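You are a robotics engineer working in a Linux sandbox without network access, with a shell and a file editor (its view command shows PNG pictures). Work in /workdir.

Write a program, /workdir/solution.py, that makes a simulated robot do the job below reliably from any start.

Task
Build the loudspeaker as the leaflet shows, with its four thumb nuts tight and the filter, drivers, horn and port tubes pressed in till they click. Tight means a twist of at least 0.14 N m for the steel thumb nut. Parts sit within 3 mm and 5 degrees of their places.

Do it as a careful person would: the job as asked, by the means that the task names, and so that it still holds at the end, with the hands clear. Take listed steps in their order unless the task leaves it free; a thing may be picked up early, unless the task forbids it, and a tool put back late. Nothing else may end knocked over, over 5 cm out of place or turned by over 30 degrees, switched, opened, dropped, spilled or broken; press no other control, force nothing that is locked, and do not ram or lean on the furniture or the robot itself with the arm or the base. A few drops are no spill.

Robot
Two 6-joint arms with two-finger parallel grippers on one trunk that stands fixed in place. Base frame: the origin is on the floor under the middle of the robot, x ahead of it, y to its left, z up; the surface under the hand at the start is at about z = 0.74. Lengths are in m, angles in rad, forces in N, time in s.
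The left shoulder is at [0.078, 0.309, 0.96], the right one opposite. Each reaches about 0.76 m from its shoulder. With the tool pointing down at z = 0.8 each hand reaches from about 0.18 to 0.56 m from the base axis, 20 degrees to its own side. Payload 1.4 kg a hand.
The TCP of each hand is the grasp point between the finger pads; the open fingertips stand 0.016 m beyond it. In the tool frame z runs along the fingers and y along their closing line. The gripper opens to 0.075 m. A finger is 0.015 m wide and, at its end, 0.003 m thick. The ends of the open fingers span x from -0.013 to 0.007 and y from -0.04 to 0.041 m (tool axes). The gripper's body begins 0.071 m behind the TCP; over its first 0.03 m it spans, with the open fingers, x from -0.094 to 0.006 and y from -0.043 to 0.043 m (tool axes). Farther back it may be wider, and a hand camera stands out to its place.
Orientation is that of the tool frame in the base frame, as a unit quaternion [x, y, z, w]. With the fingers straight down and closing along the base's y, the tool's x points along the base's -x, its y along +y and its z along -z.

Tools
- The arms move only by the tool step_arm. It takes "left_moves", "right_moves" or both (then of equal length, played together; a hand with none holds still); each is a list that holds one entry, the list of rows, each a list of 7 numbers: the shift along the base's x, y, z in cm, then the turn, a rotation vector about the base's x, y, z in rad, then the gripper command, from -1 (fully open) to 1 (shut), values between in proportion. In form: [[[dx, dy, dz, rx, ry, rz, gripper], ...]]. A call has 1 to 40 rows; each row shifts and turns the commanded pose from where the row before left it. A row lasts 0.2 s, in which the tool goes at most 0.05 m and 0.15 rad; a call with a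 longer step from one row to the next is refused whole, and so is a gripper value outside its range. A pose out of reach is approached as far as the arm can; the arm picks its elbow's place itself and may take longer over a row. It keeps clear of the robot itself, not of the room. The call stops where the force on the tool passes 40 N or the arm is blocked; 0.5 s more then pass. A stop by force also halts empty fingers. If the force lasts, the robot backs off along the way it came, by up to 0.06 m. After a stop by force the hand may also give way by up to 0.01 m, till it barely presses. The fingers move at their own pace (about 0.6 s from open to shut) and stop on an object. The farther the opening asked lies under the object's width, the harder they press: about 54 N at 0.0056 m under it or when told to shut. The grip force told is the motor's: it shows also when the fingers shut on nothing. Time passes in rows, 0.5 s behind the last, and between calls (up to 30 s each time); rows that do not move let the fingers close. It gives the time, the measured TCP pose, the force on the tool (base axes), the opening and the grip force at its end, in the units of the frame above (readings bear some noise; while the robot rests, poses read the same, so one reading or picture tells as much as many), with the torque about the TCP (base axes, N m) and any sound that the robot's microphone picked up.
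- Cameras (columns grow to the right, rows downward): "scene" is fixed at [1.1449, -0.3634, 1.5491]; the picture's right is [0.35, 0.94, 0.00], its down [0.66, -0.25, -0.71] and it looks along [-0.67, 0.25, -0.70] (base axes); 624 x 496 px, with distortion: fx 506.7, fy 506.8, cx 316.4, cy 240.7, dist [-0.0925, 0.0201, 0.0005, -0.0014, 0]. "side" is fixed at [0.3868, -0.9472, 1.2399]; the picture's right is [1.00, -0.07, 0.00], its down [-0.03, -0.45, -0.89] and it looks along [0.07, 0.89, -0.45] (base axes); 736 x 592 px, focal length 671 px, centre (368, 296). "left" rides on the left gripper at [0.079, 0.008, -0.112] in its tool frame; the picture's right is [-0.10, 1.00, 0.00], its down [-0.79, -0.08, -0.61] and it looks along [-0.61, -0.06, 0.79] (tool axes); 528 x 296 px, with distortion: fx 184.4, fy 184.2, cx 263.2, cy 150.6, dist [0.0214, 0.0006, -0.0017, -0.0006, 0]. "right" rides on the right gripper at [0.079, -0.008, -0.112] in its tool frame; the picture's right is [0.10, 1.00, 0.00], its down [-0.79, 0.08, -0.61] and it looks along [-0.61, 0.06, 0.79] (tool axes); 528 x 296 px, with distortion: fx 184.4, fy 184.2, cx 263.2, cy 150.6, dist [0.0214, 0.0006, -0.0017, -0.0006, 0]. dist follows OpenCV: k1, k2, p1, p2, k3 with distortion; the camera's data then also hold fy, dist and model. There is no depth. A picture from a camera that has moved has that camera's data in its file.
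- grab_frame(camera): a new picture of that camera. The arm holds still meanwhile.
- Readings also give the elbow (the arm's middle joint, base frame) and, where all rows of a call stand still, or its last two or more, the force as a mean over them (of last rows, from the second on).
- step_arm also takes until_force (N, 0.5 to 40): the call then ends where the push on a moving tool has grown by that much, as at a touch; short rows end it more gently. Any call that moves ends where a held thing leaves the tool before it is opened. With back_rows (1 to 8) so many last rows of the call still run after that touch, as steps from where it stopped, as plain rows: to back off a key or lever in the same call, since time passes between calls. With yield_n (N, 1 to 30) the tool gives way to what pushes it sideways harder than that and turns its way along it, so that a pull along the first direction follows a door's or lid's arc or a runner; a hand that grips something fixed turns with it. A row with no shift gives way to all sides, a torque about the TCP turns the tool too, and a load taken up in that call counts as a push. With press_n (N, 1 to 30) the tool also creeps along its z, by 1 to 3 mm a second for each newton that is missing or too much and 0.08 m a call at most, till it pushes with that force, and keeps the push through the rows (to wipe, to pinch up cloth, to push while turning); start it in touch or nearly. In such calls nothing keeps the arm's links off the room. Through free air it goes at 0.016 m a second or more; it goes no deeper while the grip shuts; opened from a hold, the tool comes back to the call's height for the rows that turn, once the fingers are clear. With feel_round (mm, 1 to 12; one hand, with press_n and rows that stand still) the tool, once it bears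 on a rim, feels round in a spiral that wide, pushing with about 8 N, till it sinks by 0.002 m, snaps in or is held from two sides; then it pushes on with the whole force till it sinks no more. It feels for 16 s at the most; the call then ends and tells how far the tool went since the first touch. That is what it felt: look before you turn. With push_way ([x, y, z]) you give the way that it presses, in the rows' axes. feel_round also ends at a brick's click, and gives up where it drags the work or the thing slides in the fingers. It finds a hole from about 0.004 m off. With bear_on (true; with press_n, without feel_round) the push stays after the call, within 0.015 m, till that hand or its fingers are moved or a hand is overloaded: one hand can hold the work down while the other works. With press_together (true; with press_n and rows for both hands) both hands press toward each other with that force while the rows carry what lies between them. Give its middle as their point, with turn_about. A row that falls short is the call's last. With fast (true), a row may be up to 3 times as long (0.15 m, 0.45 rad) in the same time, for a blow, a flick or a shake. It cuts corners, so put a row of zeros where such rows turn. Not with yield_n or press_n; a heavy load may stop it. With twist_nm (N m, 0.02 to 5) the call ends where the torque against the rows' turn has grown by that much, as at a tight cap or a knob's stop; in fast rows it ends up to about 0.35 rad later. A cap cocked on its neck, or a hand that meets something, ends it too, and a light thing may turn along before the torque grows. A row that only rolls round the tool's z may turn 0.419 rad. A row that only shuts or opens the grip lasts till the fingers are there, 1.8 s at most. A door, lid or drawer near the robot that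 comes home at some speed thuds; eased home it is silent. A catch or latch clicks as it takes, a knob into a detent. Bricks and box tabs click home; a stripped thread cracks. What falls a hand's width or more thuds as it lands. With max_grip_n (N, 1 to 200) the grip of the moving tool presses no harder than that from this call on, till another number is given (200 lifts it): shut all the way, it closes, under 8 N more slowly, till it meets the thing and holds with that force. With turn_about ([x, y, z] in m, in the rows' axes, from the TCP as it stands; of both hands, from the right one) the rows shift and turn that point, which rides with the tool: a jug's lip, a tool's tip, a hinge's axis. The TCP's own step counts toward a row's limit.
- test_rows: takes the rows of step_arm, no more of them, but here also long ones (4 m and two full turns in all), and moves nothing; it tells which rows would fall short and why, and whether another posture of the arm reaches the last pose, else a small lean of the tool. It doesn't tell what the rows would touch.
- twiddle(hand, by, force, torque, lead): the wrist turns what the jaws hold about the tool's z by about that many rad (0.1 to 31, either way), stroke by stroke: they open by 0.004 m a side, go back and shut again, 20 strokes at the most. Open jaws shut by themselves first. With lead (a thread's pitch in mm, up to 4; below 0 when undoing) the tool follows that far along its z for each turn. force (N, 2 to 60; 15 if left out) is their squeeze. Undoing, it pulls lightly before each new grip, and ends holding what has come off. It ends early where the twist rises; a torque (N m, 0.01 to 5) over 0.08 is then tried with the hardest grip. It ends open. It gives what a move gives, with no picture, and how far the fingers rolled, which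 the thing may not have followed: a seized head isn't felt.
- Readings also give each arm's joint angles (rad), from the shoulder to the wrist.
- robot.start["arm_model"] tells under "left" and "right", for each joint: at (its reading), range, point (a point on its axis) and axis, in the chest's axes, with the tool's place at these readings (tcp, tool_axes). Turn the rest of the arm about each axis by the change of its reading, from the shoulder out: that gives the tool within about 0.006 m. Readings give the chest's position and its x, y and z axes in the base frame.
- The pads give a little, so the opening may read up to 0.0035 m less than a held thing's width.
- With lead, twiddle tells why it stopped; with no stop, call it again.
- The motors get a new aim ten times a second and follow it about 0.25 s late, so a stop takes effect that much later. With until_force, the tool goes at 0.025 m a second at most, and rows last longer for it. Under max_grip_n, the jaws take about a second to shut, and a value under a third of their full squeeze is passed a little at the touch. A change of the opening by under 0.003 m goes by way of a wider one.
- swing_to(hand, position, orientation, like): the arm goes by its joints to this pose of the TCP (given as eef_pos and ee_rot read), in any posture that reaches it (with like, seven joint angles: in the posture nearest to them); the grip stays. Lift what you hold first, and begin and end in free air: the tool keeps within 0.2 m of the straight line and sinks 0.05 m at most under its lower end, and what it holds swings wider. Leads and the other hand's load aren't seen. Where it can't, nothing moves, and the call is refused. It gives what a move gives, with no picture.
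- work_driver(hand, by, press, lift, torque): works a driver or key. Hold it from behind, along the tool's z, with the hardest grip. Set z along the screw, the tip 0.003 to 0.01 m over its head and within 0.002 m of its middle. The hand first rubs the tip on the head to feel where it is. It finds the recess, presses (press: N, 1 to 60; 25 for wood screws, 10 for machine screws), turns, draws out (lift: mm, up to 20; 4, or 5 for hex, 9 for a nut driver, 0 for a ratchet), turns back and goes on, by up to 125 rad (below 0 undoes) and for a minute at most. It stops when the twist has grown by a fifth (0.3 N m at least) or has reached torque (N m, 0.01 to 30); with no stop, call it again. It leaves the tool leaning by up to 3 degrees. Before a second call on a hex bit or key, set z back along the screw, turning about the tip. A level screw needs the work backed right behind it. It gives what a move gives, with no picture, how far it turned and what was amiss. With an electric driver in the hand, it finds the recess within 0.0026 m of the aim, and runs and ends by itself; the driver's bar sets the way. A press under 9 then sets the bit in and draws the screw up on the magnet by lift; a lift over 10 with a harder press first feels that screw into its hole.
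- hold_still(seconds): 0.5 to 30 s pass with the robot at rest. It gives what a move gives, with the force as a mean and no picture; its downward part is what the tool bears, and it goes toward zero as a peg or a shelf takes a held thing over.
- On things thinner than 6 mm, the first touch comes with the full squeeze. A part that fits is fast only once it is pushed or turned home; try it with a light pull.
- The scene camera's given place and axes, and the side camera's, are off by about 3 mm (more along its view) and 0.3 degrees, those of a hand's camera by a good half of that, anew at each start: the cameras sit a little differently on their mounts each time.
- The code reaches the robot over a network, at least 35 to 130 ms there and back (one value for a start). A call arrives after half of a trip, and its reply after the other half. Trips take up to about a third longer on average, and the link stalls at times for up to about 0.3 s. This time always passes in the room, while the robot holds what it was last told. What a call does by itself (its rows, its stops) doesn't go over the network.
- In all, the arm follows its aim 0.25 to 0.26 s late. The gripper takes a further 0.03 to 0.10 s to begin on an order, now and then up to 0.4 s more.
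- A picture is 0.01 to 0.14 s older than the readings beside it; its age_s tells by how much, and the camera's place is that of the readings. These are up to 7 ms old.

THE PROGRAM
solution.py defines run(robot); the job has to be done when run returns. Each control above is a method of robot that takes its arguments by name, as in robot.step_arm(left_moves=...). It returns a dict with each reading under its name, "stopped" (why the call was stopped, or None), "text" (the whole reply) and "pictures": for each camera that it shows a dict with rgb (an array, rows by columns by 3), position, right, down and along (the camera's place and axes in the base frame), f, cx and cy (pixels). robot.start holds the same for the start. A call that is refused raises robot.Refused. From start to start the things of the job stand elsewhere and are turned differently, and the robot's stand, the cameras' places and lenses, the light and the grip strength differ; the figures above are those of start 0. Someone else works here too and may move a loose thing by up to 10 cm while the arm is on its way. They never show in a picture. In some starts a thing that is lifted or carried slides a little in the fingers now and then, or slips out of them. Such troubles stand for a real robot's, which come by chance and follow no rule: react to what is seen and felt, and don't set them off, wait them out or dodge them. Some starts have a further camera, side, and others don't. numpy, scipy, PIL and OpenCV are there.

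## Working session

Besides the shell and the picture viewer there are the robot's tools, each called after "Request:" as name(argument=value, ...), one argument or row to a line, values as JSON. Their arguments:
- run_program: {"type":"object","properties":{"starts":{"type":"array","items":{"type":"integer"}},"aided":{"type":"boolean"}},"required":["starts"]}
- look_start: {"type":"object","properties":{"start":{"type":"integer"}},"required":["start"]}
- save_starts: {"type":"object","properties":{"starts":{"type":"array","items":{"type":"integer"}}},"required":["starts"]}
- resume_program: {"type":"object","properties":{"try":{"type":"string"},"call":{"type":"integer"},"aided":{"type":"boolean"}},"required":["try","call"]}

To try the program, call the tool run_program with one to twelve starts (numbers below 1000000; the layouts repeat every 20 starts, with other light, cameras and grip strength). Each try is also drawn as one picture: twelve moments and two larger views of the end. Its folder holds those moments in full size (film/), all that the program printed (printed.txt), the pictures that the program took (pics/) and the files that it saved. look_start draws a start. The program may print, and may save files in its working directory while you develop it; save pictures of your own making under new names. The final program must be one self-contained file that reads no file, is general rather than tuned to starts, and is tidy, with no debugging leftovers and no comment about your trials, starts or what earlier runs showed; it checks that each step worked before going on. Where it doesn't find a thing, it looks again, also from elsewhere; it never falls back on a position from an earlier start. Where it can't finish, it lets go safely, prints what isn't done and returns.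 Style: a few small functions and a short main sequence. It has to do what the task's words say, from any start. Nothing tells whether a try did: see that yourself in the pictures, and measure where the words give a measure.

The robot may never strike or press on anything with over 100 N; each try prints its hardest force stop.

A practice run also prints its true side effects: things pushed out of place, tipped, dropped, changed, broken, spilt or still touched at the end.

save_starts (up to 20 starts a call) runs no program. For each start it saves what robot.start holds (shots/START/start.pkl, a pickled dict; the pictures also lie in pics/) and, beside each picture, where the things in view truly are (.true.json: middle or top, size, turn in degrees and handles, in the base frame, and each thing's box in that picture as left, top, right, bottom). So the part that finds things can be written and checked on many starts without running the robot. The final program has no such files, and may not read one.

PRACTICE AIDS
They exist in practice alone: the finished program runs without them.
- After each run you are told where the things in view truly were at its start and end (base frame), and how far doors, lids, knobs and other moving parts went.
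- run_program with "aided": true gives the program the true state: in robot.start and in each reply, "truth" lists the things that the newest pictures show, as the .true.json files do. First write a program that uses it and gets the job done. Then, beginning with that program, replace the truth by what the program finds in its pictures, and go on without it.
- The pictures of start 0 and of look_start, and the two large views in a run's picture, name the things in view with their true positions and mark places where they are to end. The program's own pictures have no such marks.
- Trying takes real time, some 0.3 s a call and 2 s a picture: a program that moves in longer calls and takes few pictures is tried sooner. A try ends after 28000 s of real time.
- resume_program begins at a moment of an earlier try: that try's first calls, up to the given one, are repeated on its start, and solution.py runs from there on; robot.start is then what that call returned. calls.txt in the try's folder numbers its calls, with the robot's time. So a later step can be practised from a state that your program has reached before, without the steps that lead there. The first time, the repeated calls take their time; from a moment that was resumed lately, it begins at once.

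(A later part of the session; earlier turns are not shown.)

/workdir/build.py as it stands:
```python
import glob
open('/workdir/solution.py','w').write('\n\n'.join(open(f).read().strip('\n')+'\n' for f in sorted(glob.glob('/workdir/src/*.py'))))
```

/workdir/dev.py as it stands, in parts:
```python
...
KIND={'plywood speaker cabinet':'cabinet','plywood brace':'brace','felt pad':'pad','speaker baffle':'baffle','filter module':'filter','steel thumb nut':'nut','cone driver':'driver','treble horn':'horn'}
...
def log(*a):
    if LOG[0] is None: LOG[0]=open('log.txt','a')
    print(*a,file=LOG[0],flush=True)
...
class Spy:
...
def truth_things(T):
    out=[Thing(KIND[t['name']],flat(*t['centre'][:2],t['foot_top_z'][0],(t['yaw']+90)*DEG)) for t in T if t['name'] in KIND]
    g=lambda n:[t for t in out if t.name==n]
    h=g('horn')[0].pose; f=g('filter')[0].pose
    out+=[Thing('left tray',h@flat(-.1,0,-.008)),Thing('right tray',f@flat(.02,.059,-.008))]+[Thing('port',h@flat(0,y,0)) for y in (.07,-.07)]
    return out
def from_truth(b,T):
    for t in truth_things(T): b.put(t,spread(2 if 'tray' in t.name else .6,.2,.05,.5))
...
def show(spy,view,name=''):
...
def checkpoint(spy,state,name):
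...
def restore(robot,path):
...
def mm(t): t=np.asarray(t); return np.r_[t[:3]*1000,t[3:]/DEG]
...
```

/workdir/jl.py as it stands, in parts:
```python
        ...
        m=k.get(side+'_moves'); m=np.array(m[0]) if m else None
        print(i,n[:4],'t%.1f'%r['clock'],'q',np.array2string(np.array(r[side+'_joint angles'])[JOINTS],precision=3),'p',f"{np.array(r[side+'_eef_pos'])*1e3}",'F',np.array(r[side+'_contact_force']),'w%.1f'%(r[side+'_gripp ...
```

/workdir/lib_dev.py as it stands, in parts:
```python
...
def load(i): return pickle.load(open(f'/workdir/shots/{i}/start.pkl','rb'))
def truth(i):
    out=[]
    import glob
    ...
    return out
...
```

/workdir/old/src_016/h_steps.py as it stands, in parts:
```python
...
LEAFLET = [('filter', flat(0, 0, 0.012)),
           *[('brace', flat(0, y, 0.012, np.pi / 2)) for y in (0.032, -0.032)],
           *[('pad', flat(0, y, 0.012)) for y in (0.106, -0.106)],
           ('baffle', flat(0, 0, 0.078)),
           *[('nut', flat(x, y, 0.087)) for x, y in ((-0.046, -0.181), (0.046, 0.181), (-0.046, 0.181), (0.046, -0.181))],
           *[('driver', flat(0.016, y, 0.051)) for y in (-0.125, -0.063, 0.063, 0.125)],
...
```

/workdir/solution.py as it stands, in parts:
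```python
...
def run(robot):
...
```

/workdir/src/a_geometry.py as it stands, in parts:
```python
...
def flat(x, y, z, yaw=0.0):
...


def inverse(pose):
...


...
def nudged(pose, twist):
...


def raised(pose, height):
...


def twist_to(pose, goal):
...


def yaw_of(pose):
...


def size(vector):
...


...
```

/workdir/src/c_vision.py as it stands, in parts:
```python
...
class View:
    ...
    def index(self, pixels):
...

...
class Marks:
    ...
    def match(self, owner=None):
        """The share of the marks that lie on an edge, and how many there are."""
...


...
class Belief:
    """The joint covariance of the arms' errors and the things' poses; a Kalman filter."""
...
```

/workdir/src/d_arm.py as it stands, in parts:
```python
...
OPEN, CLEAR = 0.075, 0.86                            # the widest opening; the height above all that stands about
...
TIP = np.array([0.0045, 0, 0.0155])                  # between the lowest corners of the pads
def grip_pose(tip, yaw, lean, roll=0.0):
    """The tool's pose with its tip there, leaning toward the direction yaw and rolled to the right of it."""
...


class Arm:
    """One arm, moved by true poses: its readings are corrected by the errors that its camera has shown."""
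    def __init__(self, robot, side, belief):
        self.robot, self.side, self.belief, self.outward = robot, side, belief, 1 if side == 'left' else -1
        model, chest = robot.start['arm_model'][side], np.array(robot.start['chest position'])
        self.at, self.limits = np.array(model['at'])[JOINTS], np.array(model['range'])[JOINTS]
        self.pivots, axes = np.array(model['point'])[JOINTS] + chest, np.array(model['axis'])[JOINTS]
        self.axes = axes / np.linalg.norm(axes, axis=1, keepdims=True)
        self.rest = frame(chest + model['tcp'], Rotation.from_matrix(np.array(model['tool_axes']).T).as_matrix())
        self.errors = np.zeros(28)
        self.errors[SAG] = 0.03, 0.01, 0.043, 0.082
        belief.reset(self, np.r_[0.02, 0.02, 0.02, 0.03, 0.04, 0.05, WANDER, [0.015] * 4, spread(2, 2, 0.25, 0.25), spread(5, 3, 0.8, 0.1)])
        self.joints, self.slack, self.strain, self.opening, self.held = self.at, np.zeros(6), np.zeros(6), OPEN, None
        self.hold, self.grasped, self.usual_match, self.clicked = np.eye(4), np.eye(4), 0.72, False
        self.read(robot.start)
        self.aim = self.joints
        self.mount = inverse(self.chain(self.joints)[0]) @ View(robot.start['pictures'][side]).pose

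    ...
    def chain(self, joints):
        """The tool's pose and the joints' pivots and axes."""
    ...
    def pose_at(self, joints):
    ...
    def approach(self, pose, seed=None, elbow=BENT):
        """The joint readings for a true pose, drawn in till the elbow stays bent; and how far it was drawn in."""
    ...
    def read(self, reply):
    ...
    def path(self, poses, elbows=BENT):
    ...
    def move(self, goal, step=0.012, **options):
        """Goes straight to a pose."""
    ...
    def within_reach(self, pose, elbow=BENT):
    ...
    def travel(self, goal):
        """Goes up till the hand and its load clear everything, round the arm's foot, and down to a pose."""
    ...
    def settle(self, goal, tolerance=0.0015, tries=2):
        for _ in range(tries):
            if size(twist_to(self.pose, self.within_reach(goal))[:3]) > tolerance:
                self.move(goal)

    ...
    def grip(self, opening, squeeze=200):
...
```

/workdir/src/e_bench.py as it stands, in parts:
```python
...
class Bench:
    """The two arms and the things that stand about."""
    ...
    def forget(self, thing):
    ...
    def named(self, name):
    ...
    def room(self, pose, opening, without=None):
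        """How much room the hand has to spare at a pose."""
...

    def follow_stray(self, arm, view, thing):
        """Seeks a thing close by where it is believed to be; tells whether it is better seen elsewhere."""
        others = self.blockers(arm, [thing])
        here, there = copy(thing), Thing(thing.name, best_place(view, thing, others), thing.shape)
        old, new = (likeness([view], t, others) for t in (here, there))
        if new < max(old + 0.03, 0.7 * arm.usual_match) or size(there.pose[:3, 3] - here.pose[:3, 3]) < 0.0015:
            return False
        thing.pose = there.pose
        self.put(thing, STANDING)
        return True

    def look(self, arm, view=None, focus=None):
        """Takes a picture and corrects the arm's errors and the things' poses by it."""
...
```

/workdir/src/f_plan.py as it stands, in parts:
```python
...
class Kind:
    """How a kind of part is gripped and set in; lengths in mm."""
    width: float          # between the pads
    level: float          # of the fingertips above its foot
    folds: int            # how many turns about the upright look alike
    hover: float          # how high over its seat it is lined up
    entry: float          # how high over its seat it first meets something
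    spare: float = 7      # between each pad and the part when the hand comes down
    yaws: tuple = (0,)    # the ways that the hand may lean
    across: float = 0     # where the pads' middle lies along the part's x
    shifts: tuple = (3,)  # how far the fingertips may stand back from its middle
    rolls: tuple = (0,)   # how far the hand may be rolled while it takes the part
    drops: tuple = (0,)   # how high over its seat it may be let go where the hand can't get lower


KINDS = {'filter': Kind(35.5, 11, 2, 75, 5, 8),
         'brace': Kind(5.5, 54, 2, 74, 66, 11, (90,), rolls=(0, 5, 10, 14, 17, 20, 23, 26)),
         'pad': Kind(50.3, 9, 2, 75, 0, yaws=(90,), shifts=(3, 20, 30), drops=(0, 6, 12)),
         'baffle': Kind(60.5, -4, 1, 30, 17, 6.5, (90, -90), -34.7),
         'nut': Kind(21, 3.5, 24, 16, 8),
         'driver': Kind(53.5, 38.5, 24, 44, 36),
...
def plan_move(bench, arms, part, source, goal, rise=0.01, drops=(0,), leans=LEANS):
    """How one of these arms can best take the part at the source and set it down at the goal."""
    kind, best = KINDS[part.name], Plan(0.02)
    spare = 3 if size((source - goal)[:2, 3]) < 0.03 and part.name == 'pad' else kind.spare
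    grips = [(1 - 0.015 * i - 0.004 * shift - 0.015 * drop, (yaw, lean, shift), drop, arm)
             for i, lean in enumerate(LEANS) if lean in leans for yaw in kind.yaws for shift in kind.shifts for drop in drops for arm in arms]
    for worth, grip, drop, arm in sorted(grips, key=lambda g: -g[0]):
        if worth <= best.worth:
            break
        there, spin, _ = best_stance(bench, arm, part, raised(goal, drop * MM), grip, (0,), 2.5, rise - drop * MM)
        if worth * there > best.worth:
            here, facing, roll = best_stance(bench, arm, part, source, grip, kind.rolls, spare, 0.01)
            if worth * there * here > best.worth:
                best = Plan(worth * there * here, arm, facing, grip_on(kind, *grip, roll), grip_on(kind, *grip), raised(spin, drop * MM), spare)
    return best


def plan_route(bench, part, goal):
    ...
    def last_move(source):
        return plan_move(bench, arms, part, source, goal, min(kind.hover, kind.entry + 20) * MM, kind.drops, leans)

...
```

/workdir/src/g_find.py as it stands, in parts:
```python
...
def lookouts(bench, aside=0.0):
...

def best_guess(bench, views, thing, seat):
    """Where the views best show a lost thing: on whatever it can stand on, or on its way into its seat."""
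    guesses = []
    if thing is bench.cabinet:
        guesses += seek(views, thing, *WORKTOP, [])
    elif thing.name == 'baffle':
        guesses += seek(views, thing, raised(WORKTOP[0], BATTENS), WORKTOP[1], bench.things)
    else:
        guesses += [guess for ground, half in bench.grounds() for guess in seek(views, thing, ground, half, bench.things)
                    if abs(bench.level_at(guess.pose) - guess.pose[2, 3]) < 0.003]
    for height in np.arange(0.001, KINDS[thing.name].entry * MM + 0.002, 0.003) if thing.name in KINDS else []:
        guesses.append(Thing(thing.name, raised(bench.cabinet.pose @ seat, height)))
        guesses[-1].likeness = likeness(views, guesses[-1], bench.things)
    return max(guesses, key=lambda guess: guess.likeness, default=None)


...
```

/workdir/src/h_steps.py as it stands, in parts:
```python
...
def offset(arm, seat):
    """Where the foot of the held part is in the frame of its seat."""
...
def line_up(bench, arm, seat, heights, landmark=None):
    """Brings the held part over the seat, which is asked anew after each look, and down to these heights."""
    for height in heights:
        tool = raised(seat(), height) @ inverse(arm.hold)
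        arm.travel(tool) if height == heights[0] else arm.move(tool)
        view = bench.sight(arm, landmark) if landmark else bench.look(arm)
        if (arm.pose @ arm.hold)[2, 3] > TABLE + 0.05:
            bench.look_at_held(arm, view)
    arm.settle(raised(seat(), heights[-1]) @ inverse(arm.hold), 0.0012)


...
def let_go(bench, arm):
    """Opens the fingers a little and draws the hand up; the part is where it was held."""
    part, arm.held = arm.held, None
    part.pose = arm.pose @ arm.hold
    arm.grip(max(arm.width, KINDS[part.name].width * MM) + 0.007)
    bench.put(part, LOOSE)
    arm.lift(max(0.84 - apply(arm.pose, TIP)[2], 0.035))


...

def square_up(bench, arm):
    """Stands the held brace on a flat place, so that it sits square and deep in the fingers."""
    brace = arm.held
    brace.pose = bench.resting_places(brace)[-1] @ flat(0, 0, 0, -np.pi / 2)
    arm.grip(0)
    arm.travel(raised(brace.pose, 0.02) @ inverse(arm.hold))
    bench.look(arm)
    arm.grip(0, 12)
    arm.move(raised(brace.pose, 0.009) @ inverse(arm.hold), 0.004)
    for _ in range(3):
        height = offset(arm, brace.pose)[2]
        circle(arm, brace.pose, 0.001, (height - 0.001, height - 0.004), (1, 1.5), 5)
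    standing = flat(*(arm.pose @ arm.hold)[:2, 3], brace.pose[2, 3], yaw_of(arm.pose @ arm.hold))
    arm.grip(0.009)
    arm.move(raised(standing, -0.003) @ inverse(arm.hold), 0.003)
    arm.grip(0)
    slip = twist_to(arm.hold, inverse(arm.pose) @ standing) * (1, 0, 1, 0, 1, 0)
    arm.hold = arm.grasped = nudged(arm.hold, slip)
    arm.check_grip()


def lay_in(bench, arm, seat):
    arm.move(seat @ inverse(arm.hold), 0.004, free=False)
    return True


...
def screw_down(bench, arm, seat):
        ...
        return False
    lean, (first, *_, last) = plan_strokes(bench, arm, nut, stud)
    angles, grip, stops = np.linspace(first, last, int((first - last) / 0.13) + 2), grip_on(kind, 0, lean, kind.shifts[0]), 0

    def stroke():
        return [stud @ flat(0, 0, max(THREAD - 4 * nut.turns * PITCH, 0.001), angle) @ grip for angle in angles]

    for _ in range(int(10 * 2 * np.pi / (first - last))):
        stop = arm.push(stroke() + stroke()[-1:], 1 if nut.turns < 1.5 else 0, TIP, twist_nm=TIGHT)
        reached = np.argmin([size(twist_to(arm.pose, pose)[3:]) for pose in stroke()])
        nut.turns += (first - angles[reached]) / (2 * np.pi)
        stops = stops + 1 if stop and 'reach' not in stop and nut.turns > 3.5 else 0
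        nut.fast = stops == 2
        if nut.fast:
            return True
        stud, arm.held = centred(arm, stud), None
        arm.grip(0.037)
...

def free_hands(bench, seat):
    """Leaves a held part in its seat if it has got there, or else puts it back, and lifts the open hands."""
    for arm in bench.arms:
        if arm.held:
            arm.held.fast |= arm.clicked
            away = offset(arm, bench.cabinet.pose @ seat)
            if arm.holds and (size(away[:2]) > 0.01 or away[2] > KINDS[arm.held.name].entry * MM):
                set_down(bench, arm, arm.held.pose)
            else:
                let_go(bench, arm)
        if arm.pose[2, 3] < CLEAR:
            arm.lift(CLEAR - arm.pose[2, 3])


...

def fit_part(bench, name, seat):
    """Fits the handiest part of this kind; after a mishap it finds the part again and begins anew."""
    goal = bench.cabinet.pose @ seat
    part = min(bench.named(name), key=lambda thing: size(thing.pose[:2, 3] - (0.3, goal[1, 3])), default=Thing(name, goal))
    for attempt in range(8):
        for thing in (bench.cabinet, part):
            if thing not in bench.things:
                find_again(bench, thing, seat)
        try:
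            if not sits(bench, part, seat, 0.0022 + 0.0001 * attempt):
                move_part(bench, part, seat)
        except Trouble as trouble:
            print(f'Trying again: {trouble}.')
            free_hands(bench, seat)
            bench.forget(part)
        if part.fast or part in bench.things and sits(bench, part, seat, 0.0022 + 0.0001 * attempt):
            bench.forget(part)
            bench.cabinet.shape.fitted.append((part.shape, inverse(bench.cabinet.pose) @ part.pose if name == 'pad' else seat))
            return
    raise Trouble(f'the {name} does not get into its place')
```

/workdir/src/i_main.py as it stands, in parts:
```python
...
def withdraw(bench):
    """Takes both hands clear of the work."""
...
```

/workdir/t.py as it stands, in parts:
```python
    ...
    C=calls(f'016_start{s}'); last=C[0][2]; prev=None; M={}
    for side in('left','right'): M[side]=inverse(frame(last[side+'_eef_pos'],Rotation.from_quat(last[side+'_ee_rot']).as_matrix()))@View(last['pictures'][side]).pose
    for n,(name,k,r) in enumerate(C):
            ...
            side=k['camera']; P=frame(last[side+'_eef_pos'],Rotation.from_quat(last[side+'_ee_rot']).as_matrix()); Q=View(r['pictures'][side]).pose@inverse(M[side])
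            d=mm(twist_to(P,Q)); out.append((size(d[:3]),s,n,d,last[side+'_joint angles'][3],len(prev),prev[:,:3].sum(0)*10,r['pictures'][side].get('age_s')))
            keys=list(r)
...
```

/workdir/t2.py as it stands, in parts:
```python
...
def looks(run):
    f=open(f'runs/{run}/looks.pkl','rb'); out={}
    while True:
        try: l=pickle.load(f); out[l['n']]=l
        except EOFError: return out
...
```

```bash
cd /workdir; python3 - <<'E'
def sub(f,a,b):
    s=open(f).read(); assert s.count(a)==1,(f,a,s.count(a)); open(f,'w').write(s.replace(a,b))
f='src/f_plan.py'
sub(f,"""'pad': Kind(50.3, 9, 2, 75, 0, yaws=(90,), shifts=(3, 20, 30), drops=(0, 6, 12)),""","""'pad': Kind(50.3, 10, 2, 75, 0, yaws=(90,), shifts=(3, 12, 20, 27), drops=(0, 3, 6), play=1.75),""")
sub(f,"""where the hand can't get lower
""","""where the hand can't get lower
    play: float = 3       # between each pad and the part when it is let go
""")
sub(f,"0.004 * shift - 0.015 * drop","0.004 * shift - 0.1 * drop")
sub(f,"grip, (0,), 2.5, rise - drop * MM)","grip, (0,), kind.play, rise - drop * MM)")
sub(f,"spare = 3 if size","spare = kind.play + 1 if size")
sub(f,"min(kind.hover, kind.entry + 20) * MM","min(kind.hover, kind.entry + 12) * MM")
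f='src/h_steps.py'
sub(f,"arm.grip(max(arm.width, KINDS[part.name].width * MM) + 0.007)","arm.grip(max(arm.width + 0.004, (KINDS[part.name].width + 2 * KINDS[part.name].play) * MM))")
sub(f,"""@ inverse(arm.hold), 0.0012)
""","""@ inverse(arm.hold), (0.0012, 0.0012, 0.004))
""")
sub(f,'''    arm.move(seat @ inverse(arm.hold), 0.004, free=False)
    return True
''','''    """Lays the held part down. As long as it lands too far off, it is lifted and aimed anew."""
    aim, on_cabinet = np.eye(4), inverse(bench.cabinet.pose) @ seat
    for count in range(6):
        if count:
            arm.move(raised(seat @ aim, 0.006) @ inverse(arm.hold), free=False)
        arm.move(raised(seat @ aim, -0.001) @ inverse(arm.hold), 0.004, free=False)
        if count == 0:
            bench.look(arm)
            seat = bench.cabinet.pose @ on_cabinet
        miss = offset(arm, seat)[:2]
        if size(miss) < 0.001 + 0.0002 * count:
            return True
        aim = flat(*-0.6 * miss, 0) @ aim
    return False
''')
sub(f,"0.0022 + 0.0001 * attempt):\n                move","0.0025 + 0.0005 * attempt):\n                move")
sub(f,"0.0022 + 0.0001 * attempt):\n            bench","0.0025 + 0.0005 * attempt):\n            bench")
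sub('src/d_arm.py',"if size(twist_to(self.pose, self.within_reach(goal))[:3]) > tolerance:","if size(twist_to(self.pose, self.within_reach(goal))[:3] / tolerance) > 1:")
E
cat > tracing.py <<'E'
"""wraps the program's functions so that they log against the truth (if there is one)"""
import dev
from dev import *
import functools
B=[None]
def f1(v): return '['+' '.join('%.1f'%x for x in v)+']'
def true_of(part,pose=None):
    """nearest true thing of that kind: pose, tilt"""
    spy=B[0].robot; pose=part.pose if pose is None else pose
    c=[(flat(*t['centre'][:2],t['foot_top_z'][0],(t['yaw']+90)*DEG),t['tilt']) for t in spy.truth or [] if KIND.get(t['name'])==part.name]
    return min(c,key=lambda p:size(p[0][:3,3]-pose[:3,3])) if c else (None,0)
def vs(part,seat,pose=None):
    """true offset of the part from its seat, in the cabinet"""
    p,tilt=true_of(part,pose); c=true_of(B[0].cabinet)[0]
    if p is None or c is None: return 'T?'
    e=inverse(seat)@inverse(c)@p; per=360/KINDS[part.name].folds
    return 'T'+f1([*e[:3,3]*1e3,(yaw_of(e)/DEG+per/2)%per-per/2,tilt])
def wrap(owner,name,after,before=None):
    fn=getattr(owner,name)
    @functools.wraps(fn)
    def w(*a,**k):
        s=None
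        try: s=before(*a,**k) if before else None
        except Exception: log('TRACE',traceback.format_exc())
        r=fn(*a,**k)
        try:
            if after: after(r,s,*a,**k)
        except Exception: log('TRACE',traceback.format_exc())
        return r
    setattr(owner,name,w)
SEAT=[np.eye(4)]
def st(a): return 'w%.1f F%s Mz%.2f'%(a.width*1e3,f1(a.force),a.moment[2])
def n(): return '#%d'%B[0].robot.n
def clock(): return 't=%d'%B[0].robot.last['clock']
def here(a): return f1((inverse(SEAT[0])@inverse(B[0].cabinet.pose)@a.pose@a.hold)[:3,3]*1e3)
def a_look(v,s,b,a,view=None,focus=None):
    pickle.dump(dict(n=b.robot.n,side=a.side,cam=v.pose,tool=a.pose,mount=a.camera,width=a.width,held=a.held and a.held.name,hold=a.hold,things=[(t.name,t.pose) for t in b.things],seat=SEAT[0]),open('looks.pkl','ab'))
    if v.match:
        log(' ',n(),'look',a.side[0],'%.2f/%d'%v.marks.match(),'' if v.good else 'BAD(u%.2f)'%a.usual_match,f1(mm(v.marks.moved[:6])),' '.join('%s %.2f/%d'%(t.name[:3],*m) for t,m in v.match.items() if m[1]>15 and m[0]<.45 or t is focus))
    show(b.robot,v)
wrap(Bench,'look',a_look)
wrap(Bench,'follow_stray',lambda r,s,b,a,v,t:r and log('  STRAY',t.name,f1(mm(twist_to(s,t.pose))[[0,1,5]])),lambda b,a,v,t:t.pose)
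def a_held(m,s,b,a,v): log(' ',n(),'held %.2f/%d'%v.held_marks.match(),f1(mm(twist_to(s,a.hold))),'vs grasp',f1(mm(twist_to(a.grasped,a.hold))[[0,2,4]])); show(b.robot,v)
wrap(Bench,'look_at_held',a_held,lambda b,a,v:a.hold)
def b_take(b,p,plan): b.focus=p; log(n(),clock(),'TAKE',p.name,plan.arm.side,'worth %.2f lean %d drop %d'%(plan.worth,round(np.degrees(np.arccos(min(1,-plan.grip[2,2])))),round(plan.spin[2,3]*1e3)),f1(p.pose[:3,3]*1e3))
def a_take(r,s,b,p,plan): log(' ',n(),'taken',f1(mm(twist_to(inverse(plan.grip),plan.arm.hold))[[0,2,4]]),st(plan.arm),'tilt',true_of(p,plan.arm.pose@plan.arm.hold)[1])
wrap(dev,'grasp',a_take,b_take)
def a_line(r,s,b,a,seat,h,l=None): log(' ',n(),'lined',f1(offset(a,seat())*1e3),'cab',here(a),vs(a.held,SEAT[0],a.pose@a.hold))
wrap(dev,'line_up',a_line)
def a_circle(r,s,a,seat,rad,h,f,c=8): log('   ',n(),'r%.1f f%.1f'%(rad*1e3,f[1]),here(a),vs(a.held,SEAT[0],a.pose@a.hold),st(a))
wrap(dev,'circle',a_circle)
def a_sq(r,s,b,a): log(' ',n(),'squared',f1(mm(twist_to(s,a.hold))),st(a),true_of(a.held,a.pose@a.hold)[1])
wrap(dev,'square_up',a_sq,lambda b,a:a.hold)
wrap(dev,'let_go',None,lambda b,a:log(' ',n(),'let go at',here(a),vs(a.held,SEAT[0],a.pose@a.hold),st(a)))
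def a_in(r,p,b,plan,seat):
    e=inverse(seat)@inverse(b.cabinet.pose)@p.pose
    log(n(),clock(),'SET',p.name,'seen',f1([*e[:3,3]*1e3,(yaw_of(e)/DEG+45)%90-45]),vs(p,seat),'fast' if p.fast else '')
wrap(dev,'set_in',a_in,lambda b,plan,seat:plan.arm.held)
def a_push(r,s,a,poses,f,point,**k):
    if point is TIP:
        p=true_of(a.held,a.pose@a.hold)[0]; log('   ',n(),'stroke %.1f'%a.held.turns,f1(mm(twist_to(poses[-1],a.pose))),st(a),'true z %.0f yaw %.0f'%(p[2,3]*1e3,yaw_of(p)/DEG) if p is not None else '')
wrap(Arm,'push',a_push)
def b_free(b,seat): log(n(),clock(),'TROUBLE',traceback.format_exc().strip().split('\n')[-1],'<',' < '.join(f.name for f in traceback.extract_tb(sys.exc_info()[2])[::-1] if f.name!='w'))
wrap(dev,'free_hands',None,b_free)
wrap(dev,'find_again',lambda r,s,b,t,seat:log(n(),clock(),'FOUND',t.name,f1(t.pose[:3,3]*1e3),'was',f1(s[:3,3]*1e3),'true',true_of(t)[0] is not None and f1([*true_of(t)[0][:3,3]*1e3,true_of(t)[1]])),lambda b,t,seat:t.pose)
wrap(dev,'best_guess',lambda r,s,*a:r and log('  guess %.2f'%r.likeness,f1(r.pose[:3,3]*1e3)))
def a_survey(r,s,b):
    log(n(),clock(),'SURVEY')
    for t in b.things:
        p=true_of(t)[0]; log('   ',t.name,'%.2f'%t.likeness,f1([*t.pose[:3,3]*1e3,yaw_of(t.pose)/DEG]),f1(mm(twist_to(p,t.pose))[:3]) if p is not None else '')
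wrap(dev,'survey',a_survey)
def b_fit(b,name,seat):
    SEAT[0]=seat; checkpoint(b.robot,b,[s is seat for _,s in LEAFLET].index(True))
wrap(dev,'fit_part',None,b_fit)
_init=Bench.__init__
def init(b,robot): _init(b,robot); B[0]=b
Bench.__init__=init
dev.print=lambda *a:(log('PRINT',*a),print(*a))
def traced(robot):
    try: dev.run(Spy(robot))
    except Exception: log('CRASH',traceback.format_exc()); print('CRASH',traceback.format_exc()[-300:])
def resume(robot,run,first,last=None):
    spy,b=restore(robot,f'/workdir/runs/{run}/ck_{first}.pkl'); b.robot=spy; B[0]=b
    b.cabinet.shape.fitted=[(SHAPES[name],p) for (name,_),(_,p) in zip(LEAFLET,b.cabinet.shape.fitted)]
    for t in b.things:
        if t is not b.cabinet: t.shape=SHAPES[t.name]
    try:
        for step in LEAFLET[first:last]: dev.fit_part(b,*step)
        dev.withdraw(b)
    except Exception: log('CRASH',traceback.format_exc()); print('CRASH',traceback.format_exc()[-300:])
E
cat > mock.py <<'E'
"""kinematic stand-in: follows rows exactly, blank pictures; reports least clearance along paths"""
import sys,os
from tracing import *
from lib_dev import load,truth
class Mock:
    Refused=ValueError
    def __init__(s,k):
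        s.start=load(k); s.start['truth']=truth(k); s.state={a:b for a,b in s.start.items() if a not in('pictures','truth','arm_model')}; s.state['text']=''
        s.arms={h:Arm(s,h,Belief()) for h in('left','right')}; s.worst={}; s.strokes=0
        for a in s.arms.values(): a.errors[:]=0; a.cmd=a.chain(a.joints)[0]
    def grab_frame(s,camera):
        p=dict(s.start['pictures'][camera]); p['rgb']=p['rgb']*0+100; return {'pictures':{camera:p},'text':''}
    def step_arm(s,left_moves=None,right_moves=None,**k):
        heard=None
        for h,m in(('left',left_moves),('right',right_moves)):
            if not m: continue
            a=s.arms[h]; me=getattr(B[0],h); assert len(m[0])<=40
            if 'twist_nm' in k and me.held.turns>4: 
                q=a.joints; P=a.chain(q)[0]; s.state.update({h+'_joint angles':np.insert(q,2,0),h+'_eef_pos':P[:3,3],h+'_ee_rot':Rotation.from_matrix(P[:3,:3]).as_quat()})
                return dict(s.state,stopped='twist')
            for r in m[0]:
                a.cmd=nudged(a.cmd,np.r_[np.array(r[:3])/100,r[3:6]]); a.joints,ok=a.approach(a.cmd,a.joints,.3); s.low=min(getattr(s,'low',9),a.joints[2]); s.state['clock']+=.2
                w=(1-r[6])/2*OPEN; w=max(w,KINDS[B[0].focus.name].width*MM) if w==0 else w
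                if size(r[:3])>.4 or size(r[3:6])>.06:
                    g=B[0].room(me.pose_at(a.joints),w,getattr(B[0],'focus',None))
                    if g<-.001: s.worst[B[0].robot.n+1]=min(g,s.worst.get(B[0].robot.n+1,0))
            q=a.joints-me.slack-me.strain; P=a.chain(q)[0]; s.state['clock']+=.6
            s.state.update({h+'_joint angles':np.insert(q,2,0),h+'_eef_pos':P[:3,3],h+'_ee_rot':Rotation.from_matrix(P[:3,:3]).as_quat(),h+'_gripper_width':w})
            if me.held and me.held.name not in('nut','pad') and size((inverse(B[0].cabinet.pose@SEAT[0])@me.pose_at(q)@me.hold)[:3,3])<.002: heard='snap' if me.held.name not in('brace','baffle') else None
        return dict(s.state,stopped=None,heard=heard)
os.makedirs('/tmp/mock',exist_ok=True); os.chdir('/tmp/mock')
if os.path.exists('log.txt'): os.remove('log.txt')
Bench.look=lambda b,a,v=None,focus=None:None; Bench.sight=lambda *a:None; Bench.look_at_held=lambda *a:0; Arm.find_fingers=lambda *a:0
for k in map(int,sys.argv[1:]):
    m=Mock(k); spy=Spy(m); b=Bench(spy); from_truth(b,truth(k)); c=b.named('cabinet')[0]; b.cabinet.pose=c.pose; b.forget(c); b.put(b.cabinet,ROUGH); b.stand=raised(b.named('baffle')[0].pose,-.016)
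    for arm in b.arms[::-1]:
        b.use(arm); arm.travel(flat(*arm.pivots[0, :2], 0, -arm.outward * np.pi / 3) @ grip_pose((0.24, 0, 0.98), 0, 0))
    for arm,pose in lookouts(b): b.use(arm); arm.travel(pose)
    if m.worst: print(k,'survey',m.worst)
    for name,seat in LEAFLET:
        m.worst={}
        try: dev.fit_part(b,name,seat)
        except Trouble as e: print(k,name,e); traceback.print_exc(limit=-4); break
        if m.worst: print(k,name,{a:round(v*1e3) for a,v in m.worst.items()})
    dev.withdraw(b)
    print(k,'calls',spy.n,'clock %.0f'%m.state['clock'],'least elbow %.2f'%m.low)
E
time python3 mock.py 0 10 19; grep -E "TAKE pad|TRACE" /tmp/mock/log.txt
```

```text
Traceback (most recent call last):
  File "/workdir/tracing.py", line 23, in w
    try: s=before(*a,**k) if before else None
           ~~~~~~^^^^^^^^
  File "/workdir/tracing.py", line 73, in b_fit
    SEAT[0]=seat; checkpoint(b.robot,b,[s is seat for _,s in LEAFLET].index(True))
                  ~~~~~~~~~~^^^^^^^^^^^^^^^^^^^^^^^^^^^^^^^^^^^^^^^^^^^^^^^^^^^^^^
  File "/workdir/dev.py", line 58, in checkpoint
    pickle.dump((spy.n,state),open(f'ck_{name}.pkl','wb')); log(f'== checkpoint {name} at call {spy.n} t={spy.last.get("clock")}')
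                                                            ~~~^^^^^^^^^^^^^^^^^^^^^^^^^^^^^^^^^^^^^^^^^^^^^^^^^^^^^^^^^^^^^^^^^^^
  File "/workdir/dev.py", line 13, in log
    print(*a,file=LOG[0],flush=True)
    ~~~~~^^^^^^^^^^^^^^^^^^^^^^^^^^^
TypeError: <lambda>() got an unexpected keyword argument 'file'

During handling of the above exception, another exception occurred:

Traceback (most recent call last):
  File "/workdir/mock.py", line 42, in <module>
    try: dev.fit_part(b,name,seat)
         ~~~~~~~~~~~~^^^^^^^^^^^^^
  File "/workdir/tracing.py", line 24, in w
    except Exception: log('TRACE',traceback.format_exc())
                      ~~~^^^^^^^^^^^^^^^^^^^^^^^^^^^^^^^^
  File "/workdir/dev.py", line 13, in log
    print(*a,file=LOG[0],flush=True)
    ~~~~~^^^^^^^^^^^^^^^^^^^^^^^^^^^
TypeError: <lambda>() got an unexpected keyword argument 'file'

real	0m1.819s
user	0m1.732s
sys	0m0.080s
```

```bash
cd /workdir; sed -i "s/    print(\*a,file=LOG\[0\],flush=True)/    LOG[0].write(' '.join(map(str,a))+'\\\\n'); LOG[0].flush()/" dev.py; sed -n 11,14p dev.py; time python3 mock.py 0 10 19; grep -E "TAKE pad|TRACE" /tmp/mock/log.txt
```

```text
def log(*a):
    if LOG[0] is None: LOG[0]=open('log.txt','a')
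    LOG[0].write(' '.join(map(str,a))+'\n'); LOG[0].flush()
def packed(r):
0 filter {24: -6}
0 nut {143: -2}
0 nut {195: -3, 199: -4, 203: -4, 207: -4, 211: -4, 215: -4, 219: -4}
0 nut {299: -3}
0 nut {346: -2, 350: -4, 354: -4}
0 driver {404: -5, 405: -3}
0 driver {430: -4, 431: -2}
0 driver {447: -5, 448: -4}
0 driver {463: -5, 464: -4}
0 horn {488: -4, 489: -3}
0 port {514: -4, 515: -1}
0 port {531: -6, 532: -3}
0 calls 535 clock 1216 least elbow 0.44
10 filter {24: -6}
10 nut {139: -1, 143: -3}
10 nut {199: -3, 203: -4, 207: -4, 211: -4}
10 nut {275: -1, 279: -3}
10 nut {326: -3, 330: -4, 334: -4, 338: -4, 342: -4}
10 driver {400: -5, 401: -4}
10 driver {426: -4, 427: -3}
10 driver {443: -4, 444: -3}
10 driver {459: -4, 460: -3}
10 horn {485: -4, 486: -3}
10 port {512: -4, 513: -2}
10 port {528: -6, 529: -4}
10 calls 532 clock 1236 least elbow 0.44
19 filter {24: -6}
19 nut {143: -2}
19 nut {195: -3, 199: -4, 203: -4, 207: -4, 211: -4, 215: -4, 219: -4}
19 nut {299: -3, 303: -4}
19 nut {346: -2, 350: -4, 354: -4}
19 driver {404: -4, 405: -3}
19 driver {430: -4, 431: -2}
19 driver {447: -5, 448: -4}
19 driver {463: -5, 464: -4}
19 horn {488: -4, 489: -4}
19 port {505: -6, 506: -4}
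19 port {521: -6, 522: -3}
19 calls 525 clock 1179 least elbow 0.44
#87 t=167 TAKE pad right worth 0.88 lean 12 drop 0 [487.0 -368.0 748.0]
#97 t=193 TAKE pad right worth 0.44 lean 37 drop 0 [397.4 -1.2 773.0]
#106 t=211 TAKE pad right worth 0.84 lean 12 drop 0 [563.0 -368.0 748.0]
#86 t=166 TAKE pad right worth 0.87 lean 12 drop 0 [483.0 -366.0 748.0]
#96 t=193 TAKE pad left worth 0.85 lean 27 drop 0 [383.0 -0.1 773.0]
#106 t=217 TAKE pad right worth 0.16 lean 23 drop 0 [559.0 -367.0 748.0]
#87 t=165 TAKE pad right worth 0.88 lean 12 drop 0 [487.0 -368.0 748.0]
#97 t=190 TAKE pad right worth 0.18 lean 40 drop 3 [383.0 -0.1 773.0]
#106 t=208 TAKE pad right worth 0.84 lean 12 drop 0 [563.0 -368.0 748.0]
real	2m7.805s
user	2m7.251s
sys	0m0.181s
```

```bash
cd /workdir; cat > solution.py <<'E'
import sys; sys.path.insert(0,'/workdir')
from tracing import traced as run
E
cp solution.py dev_solution.py
```

```text
(no output)
```

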